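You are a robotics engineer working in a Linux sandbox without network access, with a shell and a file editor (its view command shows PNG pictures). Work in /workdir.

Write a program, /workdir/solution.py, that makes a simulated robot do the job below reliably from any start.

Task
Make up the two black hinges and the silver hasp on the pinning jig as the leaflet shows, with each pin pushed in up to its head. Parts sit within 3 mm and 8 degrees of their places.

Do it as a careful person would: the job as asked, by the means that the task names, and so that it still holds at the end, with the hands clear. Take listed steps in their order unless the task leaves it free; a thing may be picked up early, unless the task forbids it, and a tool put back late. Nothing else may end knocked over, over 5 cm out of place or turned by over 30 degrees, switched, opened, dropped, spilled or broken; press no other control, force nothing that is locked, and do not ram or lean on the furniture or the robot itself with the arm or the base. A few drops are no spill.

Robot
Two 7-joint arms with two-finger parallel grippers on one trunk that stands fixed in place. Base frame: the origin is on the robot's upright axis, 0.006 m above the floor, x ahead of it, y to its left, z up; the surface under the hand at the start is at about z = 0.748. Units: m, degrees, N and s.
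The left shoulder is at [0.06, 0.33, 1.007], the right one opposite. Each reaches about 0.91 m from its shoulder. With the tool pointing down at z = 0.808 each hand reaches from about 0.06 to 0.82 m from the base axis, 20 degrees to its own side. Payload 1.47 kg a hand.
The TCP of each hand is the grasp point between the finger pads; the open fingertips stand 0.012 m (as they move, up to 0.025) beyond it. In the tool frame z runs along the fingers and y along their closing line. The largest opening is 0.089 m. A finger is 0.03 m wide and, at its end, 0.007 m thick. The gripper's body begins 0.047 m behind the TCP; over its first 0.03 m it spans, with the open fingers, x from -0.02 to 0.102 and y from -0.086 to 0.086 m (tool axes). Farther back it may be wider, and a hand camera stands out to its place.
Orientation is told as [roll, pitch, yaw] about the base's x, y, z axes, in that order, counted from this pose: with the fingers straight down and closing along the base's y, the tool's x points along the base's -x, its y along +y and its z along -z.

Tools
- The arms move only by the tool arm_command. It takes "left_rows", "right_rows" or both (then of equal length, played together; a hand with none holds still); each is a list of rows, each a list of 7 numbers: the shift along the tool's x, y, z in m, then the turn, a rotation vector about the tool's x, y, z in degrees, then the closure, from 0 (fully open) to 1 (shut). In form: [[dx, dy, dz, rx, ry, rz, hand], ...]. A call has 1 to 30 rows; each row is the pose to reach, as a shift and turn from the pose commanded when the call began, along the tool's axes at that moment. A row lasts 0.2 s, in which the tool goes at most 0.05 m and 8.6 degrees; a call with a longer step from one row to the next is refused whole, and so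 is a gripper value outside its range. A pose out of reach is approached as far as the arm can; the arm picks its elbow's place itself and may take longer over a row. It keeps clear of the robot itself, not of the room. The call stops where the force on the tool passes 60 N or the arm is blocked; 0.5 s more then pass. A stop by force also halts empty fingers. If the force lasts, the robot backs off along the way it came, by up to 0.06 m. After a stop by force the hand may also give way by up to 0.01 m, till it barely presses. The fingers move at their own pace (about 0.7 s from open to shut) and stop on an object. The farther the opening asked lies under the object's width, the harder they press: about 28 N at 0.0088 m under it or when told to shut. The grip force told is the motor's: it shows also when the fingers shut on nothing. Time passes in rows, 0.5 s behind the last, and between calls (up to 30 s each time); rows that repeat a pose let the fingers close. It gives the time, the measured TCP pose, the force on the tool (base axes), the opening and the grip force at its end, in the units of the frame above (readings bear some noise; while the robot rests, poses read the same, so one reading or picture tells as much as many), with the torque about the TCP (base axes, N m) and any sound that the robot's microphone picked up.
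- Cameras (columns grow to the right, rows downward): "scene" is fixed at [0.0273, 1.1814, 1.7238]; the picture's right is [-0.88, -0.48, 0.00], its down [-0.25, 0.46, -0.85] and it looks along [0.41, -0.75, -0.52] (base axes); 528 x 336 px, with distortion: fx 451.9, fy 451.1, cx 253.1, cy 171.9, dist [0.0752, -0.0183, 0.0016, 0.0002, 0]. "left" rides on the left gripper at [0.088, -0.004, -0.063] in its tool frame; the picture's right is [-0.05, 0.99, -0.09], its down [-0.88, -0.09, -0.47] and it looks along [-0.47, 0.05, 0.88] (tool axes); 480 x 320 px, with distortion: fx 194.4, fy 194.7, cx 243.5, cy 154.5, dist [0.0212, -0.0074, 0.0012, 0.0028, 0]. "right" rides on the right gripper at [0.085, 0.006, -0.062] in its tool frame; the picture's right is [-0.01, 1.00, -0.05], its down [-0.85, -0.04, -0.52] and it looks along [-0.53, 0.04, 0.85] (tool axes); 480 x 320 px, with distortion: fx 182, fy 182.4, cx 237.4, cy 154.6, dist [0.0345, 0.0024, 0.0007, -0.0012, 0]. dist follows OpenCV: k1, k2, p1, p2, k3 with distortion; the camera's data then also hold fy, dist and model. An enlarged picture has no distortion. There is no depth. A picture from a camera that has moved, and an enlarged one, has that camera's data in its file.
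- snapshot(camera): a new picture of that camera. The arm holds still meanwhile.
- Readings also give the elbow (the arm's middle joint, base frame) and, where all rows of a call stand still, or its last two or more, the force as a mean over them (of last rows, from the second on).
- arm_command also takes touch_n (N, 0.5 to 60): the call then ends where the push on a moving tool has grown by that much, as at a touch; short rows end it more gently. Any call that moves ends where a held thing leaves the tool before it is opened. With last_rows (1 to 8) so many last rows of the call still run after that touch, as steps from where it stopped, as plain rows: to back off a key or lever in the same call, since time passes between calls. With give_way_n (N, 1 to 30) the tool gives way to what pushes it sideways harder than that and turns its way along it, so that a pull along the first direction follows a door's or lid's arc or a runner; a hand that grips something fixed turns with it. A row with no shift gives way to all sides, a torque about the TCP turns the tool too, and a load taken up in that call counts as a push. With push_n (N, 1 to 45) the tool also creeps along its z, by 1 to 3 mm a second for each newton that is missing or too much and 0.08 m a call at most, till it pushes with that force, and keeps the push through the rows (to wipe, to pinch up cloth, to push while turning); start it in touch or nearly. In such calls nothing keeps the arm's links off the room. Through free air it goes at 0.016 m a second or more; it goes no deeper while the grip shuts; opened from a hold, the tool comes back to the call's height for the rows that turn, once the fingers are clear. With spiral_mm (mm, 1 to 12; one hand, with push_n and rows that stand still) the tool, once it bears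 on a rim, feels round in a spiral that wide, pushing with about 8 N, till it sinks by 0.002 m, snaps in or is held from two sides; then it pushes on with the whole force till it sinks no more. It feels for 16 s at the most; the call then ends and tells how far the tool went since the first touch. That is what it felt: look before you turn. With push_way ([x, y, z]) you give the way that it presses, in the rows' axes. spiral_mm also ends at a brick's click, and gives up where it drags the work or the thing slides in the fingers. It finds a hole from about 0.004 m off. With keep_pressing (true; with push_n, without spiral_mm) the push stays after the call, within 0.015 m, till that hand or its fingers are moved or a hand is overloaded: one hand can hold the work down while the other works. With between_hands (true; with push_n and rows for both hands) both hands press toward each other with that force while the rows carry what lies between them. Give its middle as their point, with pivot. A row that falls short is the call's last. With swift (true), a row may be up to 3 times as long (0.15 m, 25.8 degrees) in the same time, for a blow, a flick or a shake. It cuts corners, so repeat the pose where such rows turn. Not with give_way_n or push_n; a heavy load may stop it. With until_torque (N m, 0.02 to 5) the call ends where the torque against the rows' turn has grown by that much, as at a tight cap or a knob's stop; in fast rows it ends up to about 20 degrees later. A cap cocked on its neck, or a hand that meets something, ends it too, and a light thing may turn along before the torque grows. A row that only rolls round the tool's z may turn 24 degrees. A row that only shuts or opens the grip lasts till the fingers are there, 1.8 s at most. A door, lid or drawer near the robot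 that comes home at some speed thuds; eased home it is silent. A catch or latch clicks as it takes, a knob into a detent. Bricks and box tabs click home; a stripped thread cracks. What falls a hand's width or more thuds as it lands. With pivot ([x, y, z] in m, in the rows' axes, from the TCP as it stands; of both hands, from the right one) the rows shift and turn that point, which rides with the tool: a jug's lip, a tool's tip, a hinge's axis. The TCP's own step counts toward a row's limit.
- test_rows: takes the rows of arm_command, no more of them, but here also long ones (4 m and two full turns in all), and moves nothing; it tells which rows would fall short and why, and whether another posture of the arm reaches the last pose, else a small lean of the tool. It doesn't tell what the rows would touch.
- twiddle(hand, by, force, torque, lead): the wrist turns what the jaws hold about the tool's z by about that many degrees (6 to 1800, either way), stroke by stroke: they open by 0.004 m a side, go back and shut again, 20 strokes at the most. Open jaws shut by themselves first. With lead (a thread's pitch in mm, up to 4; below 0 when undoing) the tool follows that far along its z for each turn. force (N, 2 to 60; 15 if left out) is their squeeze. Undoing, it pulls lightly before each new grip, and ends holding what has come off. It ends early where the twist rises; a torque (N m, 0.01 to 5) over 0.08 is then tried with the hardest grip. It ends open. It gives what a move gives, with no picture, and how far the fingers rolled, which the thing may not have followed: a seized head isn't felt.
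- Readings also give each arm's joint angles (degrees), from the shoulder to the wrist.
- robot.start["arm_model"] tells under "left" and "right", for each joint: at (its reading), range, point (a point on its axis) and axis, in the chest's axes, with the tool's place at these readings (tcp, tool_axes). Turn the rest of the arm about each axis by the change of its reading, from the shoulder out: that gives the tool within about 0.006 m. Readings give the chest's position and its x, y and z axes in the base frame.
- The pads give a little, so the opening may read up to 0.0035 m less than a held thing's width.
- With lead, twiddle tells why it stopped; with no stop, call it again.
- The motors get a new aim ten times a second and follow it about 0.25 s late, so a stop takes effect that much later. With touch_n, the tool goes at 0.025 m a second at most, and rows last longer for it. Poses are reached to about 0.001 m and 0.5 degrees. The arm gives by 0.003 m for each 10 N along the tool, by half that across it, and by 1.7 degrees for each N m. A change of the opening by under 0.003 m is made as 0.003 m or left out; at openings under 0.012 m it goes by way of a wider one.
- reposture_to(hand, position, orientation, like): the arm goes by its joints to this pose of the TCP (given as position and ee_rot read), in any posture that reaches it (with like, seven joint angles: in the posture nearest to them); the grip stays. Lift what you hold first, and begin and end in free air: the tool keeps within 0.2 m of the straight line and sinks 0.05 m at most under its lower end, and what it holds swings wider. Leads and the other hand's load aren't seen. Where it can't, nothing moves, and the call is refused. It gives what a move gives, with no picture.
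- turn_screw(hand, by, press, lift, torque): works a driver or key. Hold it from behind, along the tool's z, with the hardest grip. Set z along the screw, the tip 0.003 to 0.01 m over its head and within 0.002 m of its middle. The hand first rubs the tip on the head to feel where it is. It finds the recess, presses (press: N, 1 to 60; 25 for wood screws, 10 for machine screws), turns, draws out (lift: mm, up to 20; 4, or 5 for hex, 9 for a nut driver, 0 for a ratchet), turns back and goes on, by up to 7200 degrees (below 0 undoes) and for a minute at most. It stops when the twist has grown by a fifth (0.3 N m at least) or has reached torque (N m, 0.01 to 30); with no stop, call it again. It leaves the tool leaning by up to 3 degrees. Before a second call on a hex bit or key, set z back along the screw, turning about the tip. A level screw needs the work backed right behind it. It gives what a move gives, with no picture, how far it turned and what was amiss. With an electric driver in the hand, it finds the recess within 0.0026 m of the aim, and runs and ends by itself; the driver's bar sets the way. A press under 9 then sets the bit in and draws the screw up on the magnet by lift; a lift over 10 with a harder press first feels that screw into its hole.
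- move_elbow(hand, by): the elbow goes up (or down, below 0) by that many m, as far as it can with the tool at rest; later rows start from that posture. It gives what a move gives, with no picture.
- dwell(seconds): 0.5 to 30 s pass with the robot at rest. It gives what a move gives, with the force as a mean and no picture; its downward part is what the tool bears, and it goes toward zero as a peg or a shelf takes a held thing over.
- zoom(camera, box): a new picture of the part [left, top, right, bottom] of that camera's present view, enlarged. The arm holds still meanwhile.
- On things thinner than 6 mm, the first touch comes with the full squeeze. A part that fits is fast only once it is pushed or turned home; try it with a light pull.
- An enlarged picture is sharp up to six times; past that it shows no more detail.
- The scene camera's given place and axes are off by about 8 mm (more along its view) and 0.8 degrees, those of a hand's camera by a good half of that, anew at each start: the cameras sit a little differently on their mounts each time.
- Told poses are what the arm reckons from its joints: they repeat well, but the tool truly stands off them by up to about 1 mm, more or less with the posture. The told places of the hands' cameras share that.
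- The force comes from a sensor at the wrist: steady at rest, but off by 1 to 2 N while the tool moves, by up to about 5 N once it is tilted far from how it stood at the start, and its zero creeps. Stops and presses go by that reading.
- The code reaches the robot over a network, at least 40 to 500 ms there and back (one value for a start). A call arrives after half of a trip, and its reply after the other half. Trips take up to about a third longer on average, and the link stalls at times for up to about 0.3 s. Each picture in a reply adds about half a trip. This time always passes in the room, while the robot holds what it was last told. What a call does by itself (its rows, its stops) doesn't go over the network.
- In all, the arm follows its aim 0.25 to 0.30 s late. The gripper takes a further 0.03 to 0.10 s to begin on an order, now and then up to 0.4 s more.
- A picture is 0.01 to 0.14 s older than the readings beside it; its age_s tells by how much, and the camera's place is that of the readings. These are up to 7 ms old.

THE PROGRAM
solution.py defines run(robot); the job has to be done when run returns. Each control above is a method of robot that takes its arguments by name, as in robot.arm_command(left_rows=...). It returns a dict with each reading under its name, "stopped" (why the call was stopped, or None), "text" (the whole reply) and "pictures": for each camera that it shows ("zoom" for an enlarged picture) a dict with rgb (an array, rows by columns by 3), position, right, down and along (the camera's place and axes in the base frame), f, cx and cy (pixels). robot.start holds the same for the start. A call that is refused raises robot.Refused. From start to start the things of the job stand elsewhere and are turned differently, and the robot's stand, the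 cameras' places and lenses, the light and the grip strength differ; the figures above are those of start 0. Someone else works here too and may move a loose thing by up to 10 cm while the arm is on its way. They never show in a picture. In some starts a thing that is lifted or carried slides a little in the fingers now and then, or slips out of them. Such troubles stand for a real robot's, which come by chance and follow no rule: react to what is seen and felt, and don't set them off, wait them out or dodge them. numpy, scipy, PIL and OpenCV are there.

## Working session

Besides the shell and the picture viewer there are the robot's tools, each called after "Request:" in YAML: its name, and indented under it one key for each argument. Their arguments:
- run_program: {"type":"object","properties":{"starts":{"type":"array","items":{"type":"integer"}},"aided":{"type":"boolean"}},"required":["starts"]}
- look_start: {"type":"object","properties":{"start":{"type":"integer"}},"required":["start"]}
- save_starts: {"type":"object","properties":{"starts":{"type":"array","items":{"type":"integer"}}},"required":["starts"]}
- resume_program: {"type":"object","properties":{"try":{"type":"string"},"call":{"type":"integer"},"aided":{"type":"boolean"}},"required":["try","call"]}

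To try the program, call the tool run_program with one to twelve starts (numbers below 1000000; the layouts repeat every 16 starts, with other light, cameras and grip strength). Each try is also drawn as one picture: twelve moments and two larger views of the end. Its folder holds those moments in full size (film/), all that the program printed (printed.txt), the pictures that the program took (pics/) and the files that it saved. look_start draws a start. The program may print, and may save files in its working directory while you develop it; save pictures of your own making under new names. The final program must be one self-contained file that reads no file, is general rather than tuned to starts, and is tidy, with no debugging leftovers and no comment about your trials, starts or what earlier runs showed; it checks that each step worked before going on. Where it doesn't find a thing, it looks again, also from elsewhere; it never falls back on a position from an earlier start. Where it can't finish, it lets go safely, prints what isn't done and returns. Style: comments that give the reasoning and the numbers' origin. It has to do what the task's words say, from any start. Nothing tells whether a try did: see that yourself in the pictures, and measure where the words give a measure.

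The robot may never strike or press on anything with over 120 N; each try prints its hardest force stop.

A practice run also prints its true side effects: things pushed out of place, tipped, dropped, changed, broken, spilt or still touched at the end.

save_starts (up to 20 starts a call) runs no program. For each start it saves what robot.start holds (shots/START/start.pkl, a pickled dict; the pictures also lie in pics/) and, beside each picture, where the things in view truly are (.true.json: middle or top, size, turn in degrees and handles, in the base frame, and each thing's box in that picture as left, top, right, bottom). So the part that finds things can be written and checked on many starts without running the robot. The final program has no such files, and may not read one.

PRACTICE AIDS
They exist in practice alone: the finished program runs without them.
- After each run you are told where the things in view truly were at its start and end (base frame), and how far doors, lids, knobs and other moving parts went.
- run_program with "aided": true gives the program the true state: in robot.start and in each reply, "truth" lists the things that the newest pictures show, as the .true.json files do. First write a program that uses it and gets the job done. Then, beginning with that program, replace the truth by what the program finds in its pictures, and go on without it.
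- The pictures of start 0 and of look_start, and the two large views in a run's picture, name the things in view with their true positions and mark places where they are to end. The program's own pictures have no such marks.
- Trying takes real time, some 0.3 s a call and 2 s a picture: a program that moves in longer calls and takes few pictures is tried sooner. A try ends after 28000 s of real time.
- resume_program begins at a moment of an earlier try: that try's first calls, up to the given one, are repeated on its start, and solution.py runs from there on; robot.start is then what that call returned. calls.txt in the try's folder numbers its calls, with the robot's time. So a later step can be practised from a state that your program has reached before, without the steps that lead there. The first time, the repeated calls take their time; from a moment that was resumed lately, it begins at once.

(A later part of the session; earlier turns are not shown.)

```bash
cd /workdir && cat src/p3_vision.py src/p4_find.py
```

```text
# ---------------------------------------------------------------------------------------------
# Measuring with pictures: a body's edges are projected, and its pose is changed until they lie
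# on the edges that the picture shows.
# ---------------------------------------------------------------------------------------------

DIRECTIONS = 24   # edge normals are sorted into steps of 15 degrees


class Picture:
    """An enlarged (and so undistorted) picture of a hand's camera."""

    def __init__(self, data, tool, mount, opening):
        self.rgb = data["rgb"].astype(np.float32)
        self.f, self.centre = float(data["f"]), np.array([data["cx"], data["cy"]], float)
        self.limit = np.array(self.rgb.shape[1::-1]) - 1
        self.fingers, self.cache = Body(finger_shape(opening), tool), {}
        self.locate(tool, mount)
        clear = np.ones(self.rgb.shape[:2], np.uint8)
        for piece in self.fingers.shape.pieces:
            corners = self.project(self.fingers.at(piece.hull))
            cv2.fillConvexPoly(clear, cv2.convexHull(corners.astype(np.int32)), 0)
        clear[[0, -1]] = clear[:, [0, -1]] = 0
        self.clearance = cv2.distanceTransform(clear, cv2.DIST_L2, 3)   # to fingers and border

    def locate(self, tool, mount):
        self.tool, self.camera, self.fingers.pose = tool, tool @ mount, tool

    @property
    def eye(self):
        return self.camera[:3, 3]

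    def project(self, points):
        seen = (points - self.eye) @ self.camera[:3, :3]
        return self.f * seen[..., :2] / np.maximum(seen[..., 2:], 1.0) + self.centre

    def pixel_size(self, point):
        return max((point - self.eye) @ self.camera[:3, 2], 20.0) / self.f

    def holds(self, pixels, margin=3):
        return ((pixels >= margin) & (pixels <= self.limit - margin)).all(-1)

    def meets(self, corners):
        pixels = self.project(corners)
        return (pixels.max(0) > 0).all() and (pixels.min(0) < self.limit).all()

    def covered(self, pixels, corners, margin):
        """Which pixels lie in the picture of the convex solid with these corners."""
        hull = cv2.convexHull(self.project(corners).astype(np.float32))[:, 0].astype(float)
        sides = unit(np.roll(hull, -1, axis=0) - hull)
        outward = np.vstack([np.c_[sides[:, 1], -sides[:, 0]], np.eye(2), -np.eye(2)])
        return (pixels @ outward.T < (hull @ outward.T).max(0) + margin).all(-1)

    def contrast(self, colour):
        """The channels in which things of this colour stand out, in units of their grain.

        Brass is hardly brighter than wood and carries streaks of light, but nothing else is so
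        poor in blue. For all else, brightness and both colour differences are used.
        """
        key = colour == "brass"
        if key not in self.cache:
            r, g, b = cv2.split(cv2.GaussianBlur(self.rgb, (0, 0), 0.9 if key else 0.7))
            if key:
                channels = (600 * (0.3 * r + 0.7 * g - b) / (r + g + b + 60))[..., None]
            else:
                channels = np.dstack([(r + g + b) / 3, r - g, (r + g) / 2 - b])
                channels *= 100 / max(np.median(channels[..., 0]), 30.0)
            grain = np.median(np.linalg.norm(np.diff(channels, axis=1), axis=2))
            self.cache[key] = np.ascontiguousarray(channels / max(grain, 1.0), np.float32)
        return self.cache[key]

    def edge_maps(self, colour, blur):
        """For each direction of the normal, how much each pixel looks like such an edge."""
        key = (colour == "brass", round(blur, 1))
        if key not in self.cache:
            self.cache[key] = edge_maps(self.contrast(colour), key[1])
        return self.cache[key]


def edge_maps(channels, blur):
    smooth = cv2.GaussianBlur(channels, (0, 0), blur).reshape(channels.shape)
    gy, gx = np.gradient(smooth * np.float32(np.hypot(blur, 1.0)), axis=(0, 1))
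    xx, xy, yy = (gx * gx).sum(2), (gx * gy).sum(2), (gy * gy).sum(2)
    energy = xx + yy + 1e-6
    strength = energy / (energy + 16.0)   # an edge of four times the grain counts half
    maps = []
    for angle in np.arange(DIRECTIONS) * 2 * np.pi / DIRECTIONS:
        c, s = float(np.cos(angle)), float(np.sin(angle))
        agreement = np.maximum(2 * (c * c * xx + 2 * c * s * xy + s * s * yy) / energy - 1, 0)
        if channels.shape[2] == 1:   # brass: the one channel must fall on the way out
            agreement *= c * gx[..., 0] + s * gy[..., 0] < 0
        maps.append(strength * agreement ** 2)
    return np.array(maps, np.float32)


def direction_index(normals):
    angles = np.arctan2(normals[..., 1], normals[..., 0])
    return np.round(angles * DIRECTIONS / (2 * np.pi)).astype(int) % DIRECTIONS


def visible_edges(body, picture, others=()):
    """The body's edge points that nothing hides: (points, pixels, outward normals there)."""
    if body.shape.name == "fingers":   # each picture has its own opening
        body = Body(picture.fingers.shape, body.pose)
    pixel = picture.pixel_size(body.middle)
    eye, dark = body.local(picture.eye), body.shape.colour == "black"
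    pieces = [piece for piece in body.shape.pieces if picture.meets(body.at(piece.hull))]
    found = [piece.edges(eye, 3 * pixel / body.size, dark) for piece in pieces] or [NO_EDGES]
    owner = np.concatenate([np.full(len(p), i) for i, (p, _) in enumerate(found)])
    points, tangents = (np.vstack(part) for part in zip(*found))
    pixels = picture.project(body.at(points))
    run = picture.project(body.at(points + 0.1 * tangents)) - pixels
    keep, margin = picture.holds(pixels), 2.0 + 0.5 / pixel
    if body.shape.name != "fingers":
        keep[keep] = picture.clearance[tuple(pixels[keep, ::-1].astype(int).T)] > margin
    for i, piece in enumerate(pieces):
        if piece.hides:
            keep &= (owner == i) | ~picture.covered(pixels, body.at(piece.hull), 0.5)
    for other in others:
        if picture.meets(other.corners):
            for piece in other.shape.pieces:
                keep &= ~picture.covered(pixels, other.at(piece.hull), margin)
    return body.at(points[keep]), pixels[keep], unit(np.c_[-run[keep, 1], run[keep, 0]])


def nearest_edges(picture, colour, pixels, normals, reach):
    """For each pixel, the way along its normal to the likeliest edge, and that edge's weight."""
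    channels = picture.contrast(colour)
    way = np.arange(-reach - 1.0, reach + 1.01, 0.25)
    lines = []
    for aside in (-1.5, 0.0, 1.5):
        start = pixels + aside * np.c_[normals[:, 1], -normals[:, 0]]
        grid = (start[:, None] + way[None, :, None] * normals[:, None]).astype(np.float32)
        values = cv2.remap(channels, grid, None, cv2.INTER_CUBIC, borderMode=cv2.BORDER_REPLICATE)
        lines.append(values.reshape(len(pixels), len(way), -1))
    profile = sum(lines) / 3
    fall, way = profile[:, :-4] - profile[:, 4:], way[3:-3]
    slope = np.maximum(fall[..., 0], 0) if colour == "brass" else np.linalg.norm(fall, axis=2)
    before, here, after = slope[:, :-2], slope[:, 1:-1], slope[:, 2:]
    crosswise = np.linalg.norm(lines[2] - lines[0], axis=2)[:, 3:-3] / 3
    strength = ((here >= after) & (here > before) & (here > 1.5 * crosswise)) * here ** 2
    strength /= here ** 2 + max(9.0, 0.04 * np.median(here.max(1)) ** 2)
    best = (np.arange(len(pixels)), (strength * np.exp(-0.5 * (way / reach) ** 2)).argmax(1))
    bend = np.minimum(before[best] - 2 * here[best] + after[best], -1e-6)
    between = np.clip(0.125 * (before[best] - after[best]) / bend, -0.125, 0.125)
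    return way[best[1]] + between, strength[best]


def best_of(body, picture, changes, step, others=()):
    """The body under that one of the pose changes with which its edges match the picture best."""
    points, _, normals = visible_edges(body, picture, others)
    if len(points) < 10:
        return body
    every = max(1, len(points) // 150)
    points, normals = points[::every], normals[::every]
    blur = float(np.clip(0.5 * step / picture.pixel_size(body.middle), 0.6, 3.0))
    maps = picture.edge_maps(body.shape.colour, blur)
    changes = np.asarray(changes)
    tried = points @ changes[:, :3, :3].transpose(0, 2, 1) + changes[:, None, :3, 3]
    pixels = np.clip(np.round(picture.project(tried)).astype(int), 0, picture.limit)
    scores = maps[direction_index(normals), pixels[..., 1], pixels[..., 0]].mean(1)
    return body.moved(changes[scores.argmax()])


def combined(turns, *shifts):
    """All pose changes that are made up of one of the turns and one shift out of each list."""
    sums = np.zeros((1, 3))
    for options in shifts:
        sums = (sums[:, None] + np.asarray(options)[None]).reshape(-1, 3)
    changes = np.repeat(np.asarray(turns)[:, None], len(sums), axis=1)
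    changes[..., :3, 3] += sums
    return changes.reshape(-1, 4, 4)


def search_level(body, picture, reach, yaw, height=0.0, others=()):
    """Tries the body at other places, headings and heights (along the line of sight)."""
    step = max(1.0, picture.pixel_size(body.middle))
    sight = body.middle - picture.eye
    lever = np.linalg.norm(body.corners - body.middle, axis=1).max()
    turns = [turn(a * Z, body.middle) for a in spread(yaw, np.degrees(1.3 * step / lever))]
    changes = combined(turns, np.outer(spread(reach, step), X), np.outer(spread(reach, step), Y),
                       np.outer(spread(height, step * norm(sight) / lever), sight / sight[2]))
    return best_of(body, picture, changes, step, others)


def edge_equations(body, picture, others, reach):
    """Each edge point's miss (pixels) and weight, and how the miss changes with the body's shift
    (mm), its turn about its middle (degrees), its growth (a fraction) and its glare (pixels):
    a bright face spreads over all its edges, into its holes as well as outwards."""
    points, pixels, normals = visible_edges(body, picture, others)
    if not len(points):
        return np.zeros(0), np.zeros(0), np.zeros((0, 8))
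    miss, weight = nearest_edges(picture, body.shape.colour, pixels, normals, reach)
    axes = picture.camera[:3, :3]
    depth = (points - picture.eye) @ axes[:, 2]
    pull = np.c_[picture.f * normals, -((pixels - picture.centre) * normals).sum(1)]
    pull = pull @ axes.T / depth[:, None]
    lever = points - body.middle
    return miss, weight, np.c_[pull, np.radians(np.cross(lever, pull)), (lever * pull).sum(1),
                               np.ones(len(miss))]


def fit(body, pictures, others=(), height=10.0, tilt=0.0, yaw=10.0, grow=0.0, reach=5.0):
    """The body fitted to the pictures' edges, which are sought up to reach pixels away.

    height (mm), tilt, yaw (degrees) and grow (a fraction) tell how unsure the given body is in
    these respects; 0 keeps them as they are.
    """
    doubt = np.maximum([10.0, 10.0, height, tilt, tilt, yaw, grow, 0.3], 1e-6)
    total, support = np.zeros(8), 0.0
    least = max(1.5, 0.5 / min(picture.pixel_size(body.middle) for picture in pictures))
    for now in np.r_[np.geomspace(max(reach, 1.5 * least), least, 7), least]:
        found = [edge_equations(body, picture, others, now) for picture in pictures]
        miss, weight, slopes = (np.concatenate(part) for part in zip(*found))
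        if len(miss) < 20:
            return Body(body.shape, body.pose, body.size, 0.0)
        miss = miss - total[7]
        near = np.maximum(0.9, 0.25 * np.linalg.norm(slopes[:, :3], axis=1))   # pixels, or 0.25 mm
        support = float(np.mean((np.abs(miss) < near) & (weight > 0.3)))
        step = np.zeros(8)
        for _ in range(3):   # misses beyond a third of the reach count less and less
            trust = weight / (1 + ((miss - slopes @ step) / (now / 3)) ** 2) ** 2
            step = np.linalg.solve(slopes.T @ (slopes * trust[:, None]) + np.diag(doubt ** -2),
                                   slopes.T @ (miss * trust) - total / doubt ** 2)
        total += step
        middle = body.middle
        body = Body(body.shape, turn(step[3:6]) @ body.pose, body.size * (1 + step[6]))
        body = body.moved(shift(middle + step[:3] - body.middle))
    body.support = support
    return body


def true_mount(pictures, mount):
    """Where the camera really sits on the hand, from pictures of the fingers; None if they don't
    show it. The told place is off by about 4 mm, and by more along the view: three times that
    is searched across the view and five times along it."""
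    for picture in pictures:
        picture.locate(np.eye(4), mount)
    fingers, (right, down, along) = pictures[0].fingers, mount[:3, :3].T
    for across, deep, step in ((12.0, 20.0, 1.0), (1.5, 4.0, 0.4)):
        changes = combined([np.eye(4)], np.outer(spread(across, step), right),
                           np.outer(spread(across, step), down),
                           np.outer(spread(deep, 2 * step), along))
        fingers = best_of(fingers, pictures[0], changes, step)
    fingers = fit(fit(fingers, pictures, yaw=0.0, reach=8.0), pictures, tilt=0.05, yaw=0.05)
    return inverse(fingers.pose) @ mount if fingers.support > 0.6 else None


# ---------------------------------------------------------------------------------------------
# Finding things: pictures are laid flat on a level plane and searched for colours and outlines.
# ---------------------------------------------------------------------------------------------

WORK_X, WORK_Y = (280.0, 960.0), (-760.0, 760.0)   # all of the table that the hands can get at
REST_HEIGHT = {OUTER: 23.0, INNER: 23.0, STRAP: 23.0, PIN: 26.0, STAPLE: 3.0}   # over the table


def level_grid(height, step, xs=WORK_X, ys=WORK_Y):
    """Points of a level plane: x grows with the column, y with the row."""
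    x, y = np.meshgrid(np.arange(*xs, step), np.arange(*ys, step))
    return np.dstack([x, y, np.full(x.shape, height)])


def laid_flat(picture, values, grid):
    """The picture's values at the grid's points, and how well it shows each (0 for not at all)."""
    pixels = picture.project(grid).astype(np.float32)
    return (cv2.remap(values, pixels, None, cv2.INTER_LINEAR, borderMode=cv2.BORDER_REPLICATE),
            cv2.remap(np.maximum(picture.clearance - 4, 0), pixels, None, cv2.INTER_LINEAR))


def tints(picture):
    """Brightness, redness and yellowness as logarithms, counted from the picture's commonest
    colour. That is the table's, so the camera's own cast and exposure drop out."""
    if "tints" not in picture.cache:
        r, g, b = cv2.split(np.log(cv2.GaussianBlur(picture.rgb, (0, 0), 0.7) + 8))
        values = np.dstack([(r + g + b) / 3, r - g, g - b])
        greener = values[..., 1] <= np.median(values[..., 1])
        picture.cache["tints"] = values - np.median(values[greener], axis=0)
    return picture.cache["tints"]


def mosaic(pictures, grid):
    """The tints at the grid's points, and which of the points any picture shows."""
    views = [laid_flat(picture, tints(picture), grid) for picture in pictures]
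    total = sum(clear for _, clear in views)
    blend = sum(values * clear[..., None] for values, clear in views)
    return blend / np.maximum(total, 1e-6)[..., None], total > 0


def table_height(pictures):
    """The height at which the overlapping pictures agree best on the marks of the table's top."""
    top = min(picture.tool[2, 3] for picture in pictures)
    heights = np.arange(top - 480, top - 150, 3.0)
    marks = []
    for picture in pictures:
        values = tints(picture)[..., :2]
        detail = cv2.GaussianBlur(values, (0, 0), 2.0) - cv2.GaussianBlur(values, (0, 0), 8.0)
        marks.append(np.tanh(detail / np.median(np.abs(detail), axis=(0, 1)) / 2))
    scores = []
    for height in heights:
        grid = level_grid(height, 6.0)
        views = [laid_flat(picture, values, grid) for picture, values in zip(pictures, marks)]
        stack = np.array([values * (clear > 0)[..., None] for values, clear in views])
        count = sum(clear > 0 for _, clear in views)
        agreement = (stack.sum(0) ** 2 - (stack ** 2).sum(0)).sum()
        scores.append(agreement / np.sqrt((count * (count - 1)).sum() + 1))
    return float(heights[np.argmax(scores)])


def find_jig(pictures, table):
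    """The jig is the reddest long bar on the table; its pegs and pocket tell which way round."""
    step, length, found = 2.0, JIG_X[1] - JIG_X[0], []
    grid = level_grid(table + JIG_HEIGHT, step)
    redness = cv2.GaussianBlur(mosaic(pictures, grid)[0][..., 1], (0, 0), 1.0)
    disc = cv2.getStructuringElement(cv2.MORPH_ELLIPSE, (13, 13))   # drops the table's blotches
    redness = cv2.morphologyEx(redness, cv2.MORPH_OPEN, disc)
    for level in (0.55, 0.65, 0.75, 0.85):
        mask = np.uint8(redness > level * redness.max())
        for contour in cv2.findContours(mask, cv2.RETR_EXTERNAL, cv2.CHAIN_APPROX_SIMPLE)[0]:
            centre, sides, angle = cv2.minAreaRect(contour)
            size = step * max(sides) / length
            if not (0.75 < size < 1.3 and 4.5 * min(sides) < max(sides) < 8 * min(sides)):
                continue
            middle = grid[0, 0] + step * np.array([*centre, 0.0])
            for heading in angle + 90 * (sides[1] > sides[0]) + np.array([0, 180]):
                jig = Body(JIG, shift(middle) @ turn(heading * Z) @ shift(-size * JIG.middle), size)
                for reach in (7.0, 3.0):
                    jig = fit(jig, pictures, grow=0.05, reach=reach)
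                found.append(jig)
    best = max(found, key=lambda jig: jig.support, default=None)
    return best if best and best.support > 0.4 else None


def sightings(shape, size, picture, height, count):
    """The places, at this height, where the picture looks most like the shape seen from above."""
    step = 1.2 if shape in (PIN, STAPLE) else 1.6
    plane = height + (shape is not PIN) * SHEET * size
    frame = np.array([[0, 0], [1, 0], [0, 1], [1, 1]]) * picture.limit
    rays = np.c_[(frame - picture.centre) / picture.f, np.ones(4)] @ picture.camera[:3, :3].T
    reach = picture.eye + rays * (plane - picture.eye[2]) / np.minimum(rays[:, 2:], -0.6)
    grid = level_grid(plane, step, *zip(reach.min(0)[:2], reach.max(0)[:2]))
    finer = step / picture.pixel_size(grid.mean((0, 1)))
    contrast = cv2.GaussianBlur(picture.contrast(shape.colour), (0, 0), 0.4 * finer)
    channels, clear = laid_flat(picture, contrast, grid)
    maps = edge_maps(np.atleast_3d(channels) / max(finer, 1.0) ** 0.5, 0.6) * (clear > 0)

    points, tangents = (np.vstack(part) for part in zip(
        *[piece.edges(np.array([0.1, 0.1, 1e4]), 1.0, False) for piece in shape.pieces]))
    low = np.flatnonzero(points[:, 2] < KNUCKLE + 2)   # what stands higher shifts with the view
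    low = low[np.linspace(0, len(low) - 1, 64).astype(int)]
    points, normals = (points[low] - shape.middle) * size / step, np.cross(tangents[low], Z)
    rim, (rows, columns) = int(np.abs(points).max() * 1.5) + 1, clear.shape
    maps = np.pad(maps, [(0, 0), (rim, rim), (rim, rim)])
    best, heading = np.zeros((2, rows, columns), np.float32)
    for yaw in np.arange(0.0, 180.0 if shape is STAPLE else 360.0, 5.0):
        score = np.zeros_like(best)
        offsets = np.round(apply(turn(yaw * Z), points)).astype(int) + rim
        for (x, y, _), way in zip(offsets, direction_index(apply(turn(yaw * Z), normals))):
            score += maps[way, y:y + rows, x:x + columns]
        heading[score > best], best = yaw, np.maximum(best, score)

    found = []
    while len(found) < count and best.max() > 0.25 * len(points):
        row, column = np.unravel_index(best.argmax(), best.shape)
        cv2.circle(best, (int(column), int(row)), int(15 / step), 0.0, -1)
        place = shift([*grid[row, column, :2], height])
        # The outlines are nearly the same end for end, so both ways round are fitted.
        tries = [Body(shape, place @ turn((heading[row, column] + half) * Z)
                      @ shift(-size * shape.middle * [1, 1, 0]), size) for half in (0, 180)]
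        tries = [fit(body, [picture], height=3.0, reach=max(3.0, 2.5 * finer)) for body in tries]
        found.append(judged(max(tries, key=lambda body: body.support), picture))
    return found


def judged(body, picture):
    """The sighting with less support where it is cut off or has the wrong colour, and an outer
    leaf named by its brightness."""
    def sample(values, points):
        columns, rows = np.clip(picture.project(points) + 0.5, 0, picture.limit).astype(int).T
        return values[rows, columns]

    shape = body.shape
    if shape is PIN:   # yellower than both sides, at the head and along the shank
        left, own, right = (sample(tints(picture), body.at([[x, y, 0] for y in (-9, -5, 15, 30)]))
                            @ [0, 0.3, 1] for x in (-11, 0, 11))
        excess = own - np.maximum(left, right)
        coloured = excess[:2].mean() > 0.1 and excess[2:].mean() > 0.0 and own.mean() > 0.12
    else:
        spots = body.at([[shape.middle[0] + x, y, SHEET] for x in (-6, 6) for y in (-7, 7)])
        r, g, b = np.median(sample(picture.rgb, spots), axis=0) + 8
        # Seen from straight above, flat faces mirror the light: black ones are then as bright as
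        # the table and silver ones 2.5 times that. From 30 degrees aside both are half as bright.
        slant = norm(swing(picture.eye - body.middle, Z))
        brightness = np.median(sample(tints(picture), spots)[:, 0])
        silver = brightness > np.interp(slant, [5, 30], [0.4, -0.15])
        if shape in (OUTER, HASP):
            shape = HASP if silver else OUTER
        # Steel is grey but for the camera's cast; wood has about twice as much red as blue.
        coloured = r / b < 1.45 and g / b < 1.3 and silver == (shape.colour == "silver")
    shown = np.mean(sample(picture.clearance, body.corners) > 2)
    return Body(shape, body.pose, body.size,
                body.support * (0.5 + 0.5 * shown) * (1.0 if coloured else 0.7))


def find_parts(pictures, shapes, size, table, loose=False):
    """The likeliest sightings of these shapes, best first. Parts lie at the height of their
    rests; loose ones are sought at the heights of the table and the boards too."""
    found = []
    for picture, shape in itertools.product(pictures, {OUTER if s is HASP else s for s in shapes}):
        for height in (0.0, 12.0, 24.0, 34.0) if loose else [REST_HEIGHT[shape]]:
            found += sightings(shape, size, picture, table + height * size, 2 if loose else 4)
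    kept = []
    for body in sorted(found, key=lambda body: -body.support):
        if body.support > 0.55 and not any(body.overlaps(other) for other in kept):
            kept.append(body)
    return kept
```

```bash
cd /workdir && cat src/p5_arm.py src/p6_job.py src/dbg.py
```

```text
# ---------------------------------------------------------------------------------------------
# The arms.
# ---------------------------------------------------------------------------------------------

# From the arm's model: the wrist lies 247 mm behind the TCP and 76 mm beside the tool's axis,
# and can be 649 mm from the shoulder at the most.
WRIST_BACK, WRIST_ASIDE, ARM_LENGTH = 247.0, 76.0, 649.0
ROW_MM, ROW_DEGREES, MOST_ROWS = 40.0, 8.0, 30   # a little under the limits of arm_command
RUN_UP = np.array([-3.0, 3.0, 6.0])              # several times the arm's play of 0.5 mm
TOUCH = 2.5                                      # N; the reading is off by up to 2 N in motion


class Trouble(Exception):
    """A step didn't work; it may be tried again."""


def hand_pose(heading, lean, place=(0.0, 0.0, 0.0)):
    """The tool with its camera towards the heading and its fingers leaning that way."""
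    return shift(place) @ turn(heading * Z) @ turn(180 * X) @ turn(lean * Y)


def lean_and_heading(pose):
    lean = swing(-Z, pose[:3, 2])
    return lean, bearing((turn(-lean) @ pose)[:3, 0])


def angles_of(pose):
    """Roll, pitch and yaw as the robot tells them."""
    return Rotation.from_matrix((pose @ turn(180 * Y))[:3, :3]).as_euler("xyz", degrees=True)


class Arm:
    def __init__(self, robot, name):
        self.robot, self.name, self.side = robot, name, 1 if name == "left" else -1
        start = robot.start
        self.shoulder = 1000 * np.add(start["chest position"], start["arm_model"][name]["point"][0])
        self.read(start)
        self.aim, self.asked = self.pose, self.opening   # what the arm and fingers were last told
        self.lens = start["pictures"][name]
        camera = shift(1000 * np.asarray(self.lens["position"]))
        axes = np.column_stack([self.lens[key] for key in ("right", "down", "along")])
        camera[:3, :3] = Rotation.from_matrix(axes).as_matrix()
        self.mount = inverse(self.pose) @ camera

    def read(self, reply):
        def reading(what):
            return np.asarray(reply[f"{self.name}_{what}"], float)

        rotvec = Rotation.from_euler("xyz", reading("ee_rot"), degrees=True).as_rotvec(degrees=True)
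        self.pose = shift(1000 * reading("position")) @ turn(rotvec) @ turn(180 * Y)
        self.force, self.joints = reading("force"), reading("joint angles")
        self.opening, self.elbow = 1000 * float(reading("width")), 1000 * reading("elbow")
        self.stopped = reply["stopped"]

    @property
    def place(self):
        return self.pose[:3, 3]

    def slack(self, pose):
        """How easily the pose is reached: the least of the arm's spare length, its distance from
        being folded up, and twice the last joint's spare degrees. Below 0 it isn't."""
        axis = pose[:3, 2]
        out = pose[:3, 3] - WRIST_BACK * axis - self.shoulder
        aside = unit(out - (out @ axis) * axis)
        stretch = norm(out - WRIST_ASIDE * aside)
        roll = norm(swing(aside, pose[:3, 0]))
        return min(ARM_LENGTH - 8 - stretch, stretch - 170, 2 * (165 - roll))

    def play(self, poses, opening=None, **options):
        """Goes through the poses, one to a row. Tells why it was stopped, if it was."""
        if opening is not None:
            self.asked = opening
        closure = float(np.clip(1 - self.asked / FULL_OPENING, 0, 1))
        for first in range(0, len(poses), MOST_ROWS):
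            steps = [inverse(self.aim) @ pose for pose in poses[first:first + MOST_ROWS]]
            rows = [[*(step[:3, 3] / 1000).tolist(), *turn_between(np.eye(4), step).tolist(),
                     closure] for step in steps]
            self.read(self.robot.arm_command(**{f"{self.name}_rows": rows}, **options))
            self.aim = poses[first + len(steps) - 1]
            give = 3.0 + 0.4 * norm(self.force)   # the arm's play, and its 3 mm for each 10 N
            if self.stopped or norm(self.place - self.aim[:3, 3]) > give:
                self.aim = self.pose
            if self.stopped:
                break
        return self.stopped

    def path(self, goals, pace=ROW_MM):
        """Straight ways through the goals. The heading goes round on the side that the last
        joint allows: the camera never points back at the shoulder."""
        poses, start = [], self.aim
        lean, heading = lean_and_heading(start)
        free = bearing(self.place - self.shoulder) + self.side * self.joints[6]
        heading = free + wrap(heading - free)
        for goal in goals:
            new_lean, new_heading = lean_and_heading(goal)
            swivel = wrap(new_heading - heading)
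            if abs(swivel) > 20:
                outward = bearing(goal[:3, 3] - self.shoulder)
                swivel = outward + wrap(new_heading - outward) - heading
            way = goal[:3, 3] - start[:3, 3]
            degrees = abs(swivel) + norm(new_lean - lean)
            count = max(1, int(np.ceil(max(norm(way) / pace, degrees / ROW_DEGREES))))
            for part in np.arange(1, count + 1) / count:
                poses.append(shift(start[:3, 3] + part * way)
                             @ turn(lean + part * (new_lean - lean))
                             @ hand_pose(heading + part * swivel, 0.0))
            start, lean, heading = goal, new_lean, heading + swivel
        return poses

    def go(self, *goals, opening=None, pace=ROW_MM):
        """Moves through free air."""
        stopped = self.play(self.path(goals, pace) + [goals[-1]], opening)
        if stopped:
            raise Trouble(f"the {self.name} arm was stopped: {stopped}")
        if norm(self.place - goals[-1][:3, 3]) > 8 or norm(turn_between(self.pose, goals[-1])) > 4:
            raise Trouble(f"the {self.name} arm fell short")

    def set_opening(self, opening):
        self.play([self.aim] * 2, opening)

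    def settle(self, goal, tolerance=0.3):
        """Brings the fingertips exactly to a pose in free air. The joints stop a little short in
        whichever way they last went, so each try comes in by the same slanting way, and only the
        aim is corrected."""
        aim, tips = goal, [0, 0, fingertip_reach(self.opening)]
        for _ in range(4):
            self.go(*[shift(part * RUN_UP) @ aim for part in (1.0, 1.0, 0.5, 0.2, 0.0)])
            miss = norm(apply(goal, tips) - apply(self.pose, tips))
            log('   settle', apply(self.pose, tips) - apply(goal, tips), turn_between(goal, self.pose))
            if miss < tolerance and norm(turn_between(self.pose, goal)) < tolerance:
                break
            aim = goal @ inverse(self.pose) @ aim

    def feel(self, way, force=TOUCH, pace=1.0):
        """Moves by the way, a pace to a row, until something pushes back. Tells if it did."""
        count = max(2, int(np.ceil(norm(way) / pace)))
        poses = [shift(way * (i + 1) / count) @ self.aim for i in range(count)]
        return bool(self.play(poses, touch_n=float(force)))

    def back_off(self, way, pace=8.0):
        self.go(shift(way) @ self.aim, pace=pace)

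    def reposture(self, pose):
        """Goes to a pose in free air with the elbow on top and the wrist untwisted."""
        outward = bearing(pose[:3, 3] - self.shoulder)
        roll = self.side * wrap(lean_and_heading(pose)[1] - outward)
        like = [float(-self.side * outward), 0.0, 0.0, 115.0, 0.0, 50.0, float(roll)]
        self.read(self.robot.reposture_to(hand=self.name, position=(pose[:3, 3] / 1000).tolist(),
                                          orientation=angles_of(pose).tolist(), like=like))
        self.aim = self.pose

    def viewpoint(self, point, heading, lean, distance):
        """The pose from which the camera has the point a little above its picture's middle,
        where the fingers don't hide it."""
        pose = hand_pose(heading, lean)
        return shift(point - apply(pose @ self.mount, distance * unit(np.array([0, -0.2, 1])))) @ pose

    def photograph(self, points):
        """An enlarged picture that just holds the points."""
        seen = apply(inverse(self.pose @ self.mount), points)
        pixels = self.lens["f"] * seen[:, :2] / np.maximum(seen[:, 2:], 10.0)
        whole = np.array(self.lens["rgb"].shape[1::-1], float)
        pixels = np.clip(pixels + [self.lens["cx"], self.lens["cy"]], 0, whole)
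        half = whole / 2 * np.clip((np.ptp(pixels, axis=0) / whole).max(), 1 / 6, 1)
        middle = np.clip((pixels.min(0) + pixels.max(0)) / 2, half, whole - half)
        box = [int(round(v)) for v in (*(middle - half), *(middle + half))]
        data = self.robot.zoom(camera=self.name, box=box)["pictures"]["zoom"]
        return Picture(data, self.pose, self.mount, self.opening)


def around(points, margin):
    """The points, moved out by the margin to all four sides."""
    sides = margin * np.array([X, -X, Y, -Y])
    return (np.reshape(points, (-1, 1, 3)) + sides).reshape(-1, 3)


# ---------------------------------------------------------------------------------------------
# The job.
# ---------------------------------------------------------------------------------------------

# The leaflet's steps, each with the place of the part's origin on the jig.
STEPS = [(STAPLE, (PITCH + SLOT_X, 0.0, -SHEET))]
for _x, _leaves in ((-PITCH, (OUTER, INNER)), (0.0, (OUTER, INNER)), (PITCH, (HASP, STRAP))):
    STEPS += [(leaf, (_x, 0.0, 0.0)) for leaf in _leaves] + [(PIN, (_x, -LEAF_HALF, KNUCKLE))]

# The jig lies too far out for an upright hand, so the fingers lean the way the pins go in and
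# close along the jig. Given are the width held and where the pads' lowest corners go. A leaf is
# pinched by a knuckle, between its plate and the knuckle's axis; the staple by its loop; a pin
# by its head, so far back that the pads stay clear of the knuckle.
GRIPS = {OUTER: (2 * KNUCKLE, (0.0, -20.0, 3.3)), HASP: (2 * KNUCKLE, (0.0, -20.0, 3.3)),
         INNER: (2 * KNUCKLE, (0.0, -1.5, 3.3)), STRAP: (2 * KNUCKLE, (0.0, -1.5, 3.3)),
         STAPLE: (2 * LOOP_HALF, (0.0, -2.0, 6.5)), PIN: (2 * HEAD_RADIUS, (0.0, -11.0, -3.0))}
LEANS = (20.0, 25.0, 30.0, 35.0, 40.0)
CLEARANCE = 5.0   # between each open finger and the part


def grip_on(body, lean, reverse=False):
    """The tool's pose in the frame of the body that it holds."""
    width, corner = GRIPS[body.shape]
    lowest = np.array([-PAD_HALF, 0.0, fingertip_reach(width * body.size)])
    grip = hand_pose(90.0, lean, body.size * np.array(corner)) @ shift(-lowest)
    centre = -HEAD_LENGTH / 2 * body.size * Y * (body.shape is PIN)
    return turn(180 * Z, centre) @ grip if reverse else grip


def on_jig(jig, shape, place):
    return Body(shape, jig.pose @ shift(jig.size * np.array(place)), jig.size, 1.0)


class Job:
    def __init__(self, robot):
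        self.robot, self.arms = robot, [Arm(robot, "left"), Arm(robot, "right")]
        self.high = np.mean([arm.place[2] for arm in self.arms])
        self.jig, self.loose, self.done = None, [], []

    @property
    def size(self):
        return self.jig.size

    @property
    def table(self):
        return self.jig.pose[2, 3] - JIG_HEIGHT * self.size

    def other(self, arm):
        return self.arms[arm is self.arms[0]]

    # --- Getting about ---

    def travel(self, arm, goal, opening=None):
        """Goes up, across and down, high enough to carry a part over the staple on the jig."""
        self.park(self.other(arm))
        cruise = self.table + (JIG_HEIGHT + LOOP_TOP) * self.size + 50
        via = [shift(Z * (cruise - pose[2, 3])) @ pose for pose in (arm.aim, goal)
               if pose[2, 3] < cruise and norm((goal - arm.aim)[:2, 3]) > 15]
        arm.go(*via, goal, opening=opening)
        log('   at', arm.name, arm.place, arm.joints, arm.elbow)

    def park(self, arm):
        rest = hand_pose(0.0, 20.0, (500.0, 340.0 * arm.side, self.high - 30))
        if norm(arm.place - rest[:3, 3]) > 20:
            arm.go(shift(Z * np.clip(rest[2, 3] - arm.place[2], 0, 80)) @ arm.aim, rest)
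            if abs(arm.joints[2]) > 25 or abs(arm.joints[4]) > 25:
                arm.reposture(rest)

    # --- Looking ---

    def survey(self):
        pictures = []
        for arm in self.arms:
            for x, y, left, top in ((665, 120, -80, -75), (665, 350, -60, -75),
                                    (500, 120, -80, -62), (500, 350, -60, -62)):
                arm.go(hand_pose(0.0, 20.0, (x, y * arm.side, self.high)), opening=14.0)
                box = np.array([[left, top, 100], [left + 160, top + 105, 100]]) * [-arm.side, 1, 1]
                pictures.append(arm.photograph(apply(arm.pose @ arm.mount, box)))
        return pictures

    def calibrate(self, arm):
        for x, y in ((560, 300), (500, 250), (620, 220)):
            arm.go(hand_pose(0.0, 20.0, (x, y * arm.side, self.high - 60)))
            pictures = []
            for opening in (FULL_OPENING, 55.0, 20.0):
                arm.set_opening(opening)
                tip, half = fingertip_reach(opening), opening / 2 + 16
                box = Block([-24, 26], [-half, half], [tip - 28, tip + 10])
                pictures.append(arm.photograph(apply(arm.pose, box.hull)))
            mount = true_mount(pictures, arm.mount)
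            if mount is not None:
                arm.mount = mount
                return
        raise Trouble(f"the {arm.name} camera doesn't show its fingers")

    def see_jig(self, picture, others=()):
        """The jig, as this picture has it."""
        others = [*others, *[on_jig(self.jig, *step) for step in self.done]]
        jig = search_level(self.jig, picture, 3.0, 0.0, others=others)
        jig = fit(jig, [picture], others, height=1.0, yaw=0.3)
        log('   jig', self.jig.local(jig.pose[:3, 3]), turn_between(self.jig.pose, jig.pose)[2:], 'sup %.2f' % jig.support)
        if jig.support < 0.4:
            raise Trouble("the jig isn't where it was")
        return jig

    def measure_jig(self):
        """Both hands touch the jig's top and look at it from there. The touch tells how far the
        camera is from the top, and so the picture tells the kit's size."""
        seen = []
        for arm in self.arms:
            lowest = np.array([-PAD_HALF, 0.0, fingertip_reach(14.0)])
            spots = [self.jig.pose @ hand_pose(90.0, lean, self.size * np.array([x, -17.0, 0.0]))
                     @ shift(-lowest) for x in (-PITCH, 0.0, PITCH) for lean in LEANS]
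            spot = max(spots, key=lambda pose: self.ease(arm, pose))
            if self.ease(arm, spot) < 0:
                continue
            self.travel(arm, shift(14 * Z) @ spot, opening=14.0)
            if not arm.feel(-24 * Z):
                raise Trouble("the jig's top isn't where the pictures put it")
            top = min(apply(arm.pose, lowest + side * 14 * Y)[2] for side in (-1, 1))
            log('touch', top, arm.force, self.jig.pose[2, 3])
            arm.back_off(10 * Z)
            picture = arm.photograph(around(apply(spot, lowest) + 22 * self.jig.pose[:3, 1], 48))
            jig = self.see_jig(picture)
            scale = (picture.eye[2] - top) / (picture.eye[2] - jig.pose[2, 3])
            seen.append(Body(JIG, shift((scale - 1) * (jig.pose[:3, 3] - picture.eye)) @ jig.pose,
                             scale * jig.size))
            log('size', seen[-1].size, seen[-1].pose[:3, 3], bearing(jig.pose[:3, 0]))
        if not seen:
            raise Trouble("the jig is out of reach")
        heading = bearing(sum(jig.pose[:3, 0] for jig in seen))
        self.jig = Body(JIG, shift(np.mean([jig.pose[:3, 3] for jig in seen], axis=0))
                        @ turn(heading * Z), np.mean([jig.size for jig in seen]))

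    def prepare(self):
        for arm in self.arms:
            arm.reposture(hand_pose(0.0, 20.0, (600.0, 300.0 * arm.side, self.high)))
        for arm in self.arms:
            self.calibrate(arm)
        pictures = self.survey()
        self.jig = find_jig(pictures, table_height(pictures))
        log('jig', self.jig.pose[:3, 3], self.jig.size, self.jig.support)
        self.measure_jig()
        self.loose = find_parts(pictures, list(GRIPS), self.size, self.table)
        for b in self.loose: log('  part', _b(b))

    def ease(self, arm, pose):
        """How well the arm can work at this pose and above it; below 0 it can't."""
        slack = min(arm.slack(shift(height * Z) @ pose) for height in (0.0, 90.0))
        lean, outward = lean_and_heading(pose)[0], unit((pose[:3, 3] - arm.shoulder) * [1, 1, 0])
        awkward = abs(lean @ outward) + abs(norm(lean) - 27.0)
        return slack if slack < 0 else min(slack, 40.0) / (1 + awkward / 20)

    def look_at(self, arm, body, reach, yaw, tilt=0.0):
        picture = arm.photograph(around(body.corners, reach + 6))
        body = search_level(body, picture, reach, yaw, reach / 2)
        body = fit(body, [picture], tilt=tilt)
        log('  look', _b(body))
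        return body

    def pick(self, arm, body, grip):
        width = GRIPS[body.shape][0] * self.size
        self.travel(arm, shift(55 * Z) @ body.pose @ grip, opening=width + 2 * CLEARANCE)
        body = self.look_at(arm, body, 12.0, 8.0)
        if body.support < 0.6:
            raise Trouble("not there")
        hover = (body.shape.hull[:, 2].max() - GRIPS[body.shape][1][2]) * self.size + 4
        arm.go(shift(hover * Z) @ body.pose @ grip)
        body = self.look_at(arm, body, 2.0, 0.0)
        arm.settle(shift(hover * Z) @ body.pose @ grip, 0.4)
        if arm.feel(-hover * Z, pace=2.0):
            log('   touched', arm.force)
        log('   grip miss', arm.place - (body.pose @ grip)[:3, 3], arm.force)
        held = body.moved(inverse(arm.pose))
        arm.set_opening(0.0)
        log('   gripped', arm.opening, width, arm.force, _STATE['reply'][arm.name + '_grip_force'])
        if not width - 3.5 < arm.opening < width + 1.5:
            raise Trouble("missed")
        arm.back_off(20 * Z)
        return held

    def see_held(self, arm, held, picture):
        body = fit(held.moved(arm.pose), [picture], tilt=5.0, reach=8.0)
        body = fit(body, [picture], tilt=5.0)
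        log('  held', _b(body), 'slid', body.middle - held.moved(arm.pose).middle, turn_between(held.moved(arm.pose).pose, body.pose))
        return body.moved(inverse(arm.pose))

    def seat(self, arm, held, place):
        shape = held.shape
        hover = self.size * {STRAP: LOOP_TOP - SHEET, STAPLE: SHEET}.get(shape, PEG_HEIGHT) + 4
        goal = on_jig(self.jig, shape, place)
        self.travel(arm, shift((hover + 8) * Z) @ goal.pose @ inverse(held.pose))
        for _ in range(2):
            body = held.moved(arm.pose)
            picture = arm.photograph(around(np.vstack([body.corners, goal.corners]), 16))
            held = self.see_held(arm, held, picture)
            goal = on_jig(self.see_jig(picture, [held.moved(arm.pose)]), shape, place)
            arm.settle(shift(hover * Z) @ goal.pose @ inverse(held.pose), 0.2)
        touched = arm.feel(-(hover + 1.5) * Z, pace=1.2)
        log('   seat', touched, goal.local(held.moved(arm.pose).pose[:3, 3]), arm.force)
        arm.set_opening(GRIPS[shape][0] * self.size + 2 * CLEARANCE)
        arm.back_off(30 * Z)
        self.done.append((shape, place))
        picture = arm.photograph(around(goal.corners, 16))
        goal = on_jig(self.see_jig(picture), shape, place)
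        body = fit(goal, [picture], tilt=5.0)
        log('  placed', _b(body), goal.local(body.pose[:3, 3]), turn_between(goal.pose, body.pose))

    def step(self, shape, place):
        goal = on_jig(self.jig, shape, place)
        count = sum(s is shape for s, _ in STEPS) - sum(s is shape for s, _ in self.done)
        options = []
        for body in [body for body in self.loose if body.shape is shape][:count]:
            for arm, lean, half in itertools.product(self.arms, LEANS, (0, 180 * (shape is STAPLE))):
                grip, turned = grip_on(body, lean), body.moved(turn(half * Z, body.middle))
                options.append((min(self.ease(arm, b.pose @ grip) for b in (turned, goal)), arm, body, turned, grip))
        ease, arm, body, turned, grip = max(options, key=lambda option: option[0])
        log('STEP', shape.name, ease, arm.name, norm(lean_and_heading(grip)[0]))
        self.loose.remove(body)
        held = self.pick(arm, turned, grip)
        if shape is PIN:
            self.pin(arm, held, place)
        else:
            self.seat(arm, held, place)

    def pin(self, arm, held, place):
        goal = on_jig(self.jig, PIN, place)
        way = self.jig.pose[:3, 1]
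        back = shift(-(PIN_LENGTH * self.size + 5) * way)
        self.travel(arm, back @ goal.pose @ inverse(held.pose))
        for _ in range(2):
            body = held.moved(arm.pose)
            picture = arm.photograph(around(np.vstack([body.corners, goal.corners]), 6))
            b = fit(body, [picture], tilt=0.0, height=0.0); log('  pin', _b(b), b.middle - body.middle)
            self.see_held(arm, held, picture)
            held = b.moved(inverse(arm.pose))
            goal = on_jig(self.see_jig(picture, [held.moved(arm.pose)]), PIN, place)
            arm.settle(back @ goal.pose @ inverse(held.pose), 0.2)
        for _ in range(24):
            touched = arm.feel(3 * way, force=15)
            log('   push', touched, goal.local(held.moved(arm.pose).pose[:3, 3]), arm.force @ goal.pose[:3, :3], arm.opening)
            if norm(arm.force) > 25: break
        picture = arm.photograph(around(goal.corners, 16))
        arm.back_off(-0.3 * norm(arm.force) * way)
        arm.set_opening(GRIPS[PIN][0] * self.size + 2 * CLEARANCE)
        arm.back_off(30 * Z)
        self.done.append((PIN, place))
        picture = arm.photograph(around(goal.corners, 16))


def run(robot):
    robot = _Spy(robot)
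    job = Job(robot)
    try:
        job.prepare()
        for shape, place in STEPS[:4]:
            job.step(shape, place)
    except Exception:
        log(traceback.format_exc())
    dump()
# ---- development hooks (not part of the final program) ----
import pickle, sys, time, traceback
np.set_printoptions(suppress=True, linewidth=200, precision=2)
_LOG = open('log.txt', 'w'); _SHOTS = []; _STATE = dict(calls=0, truth=None, data=None, t=0)
def log(*a):
    print(f"[{_STATE['calls']} {_STATE['t']:.0f}s]", *a, file=_LOG); _LOG.flush()
class _Spy:
    def __init__(s, robot): s._r = robot; s.start = robot.start; s.Refused = robot.Refused
    def __getattr__(s, name):
        f = getattr(s._r, name)
        def call(**kw):
            r = f(**kw); _STATE['calls'] += 1; _STATE['t'] = r.get('t', _STATE['t']); _STATE['reply'] = r
            if name in ('zoom', 'snapshot'): _STATE['truth'] = r.get('truth'); _STATE['data'] = list(r['pictures'].values())[0]
            elif 'chest axes' in r['text']:
                extra = [l for l in r['text'].split('chest axes')[1].split('\n')[1:] if l and 'changed by as much' not in l and 'so far' not in l]
                if extra: log('   TEXT', ' | '.join(extra)[:300])
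            return r
        return call
_photo = Arm.photograph
def _photograph(self, points, tag=None):
    pic = _photo(self, points); pic.index = len(_SHOTS)
    _SHOTS.append(dict(_STATE['data'], tag=tag or sys._getframe(1).f_code.co_name, hand=self.name, tool=self.pose, mount=self.mount, opening=self.opening, q=self.joints, truth=_STATE['truth'], call=_STATE['calls'], fits=[]))
    return pic
Arm.photograph = _photograph
def dump(): pickle.dump(_SHOTS, open('shots.pkl', 'wb'))
_NAMES = {OUTER: 'outer hinge leaf', INNER: 'inner hinge leaf', HASP: 'outer hasp leaf', STRAP: 'slotted hasp strap', STAPLE: 'trunk staple', PIN: 'long hinge pin'}
def _b(b):
    s = '%s %s yaw %.1f tilt %.1f sup %.2f' % (b.shape.name, b.middle.round(1), bearing(b.pose[:3, 0]), norm(swing(Z, b.pose[:3, 2])), b.support)
    T = [t for t in _STATE['truth'] or [] if t['name'] == _NAMES.get(b.shape)]
    if T:
        t = min(T, key=lambda t: norm(1000 * np.array(t['centre']) - b.middle))
        if norm(1000 * np.array(t['centre']) - b.middle) < 30: s += ' | err %s yaw %s tilt %s' % ((b.middle - 1000 * np.array(t['centre'])).round(1), t.get('yaw'), t.get('tilt'))
    return s
_fit = fit
def fit(body, pictures, others=(), **kw):
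    b = _fit(body, pictures, others, **kw)
    for p in pictures:
        if hasattr(p, 'index') and _SHOTS[p.index]['tag'] != 'survey':
            _SHOTS[p.index]['fits'].append((b.shape.name, b.pose, b.size, b.support, [(o.shape.name, o.pose, o.size) for o in others], p.camera))
    return b
```

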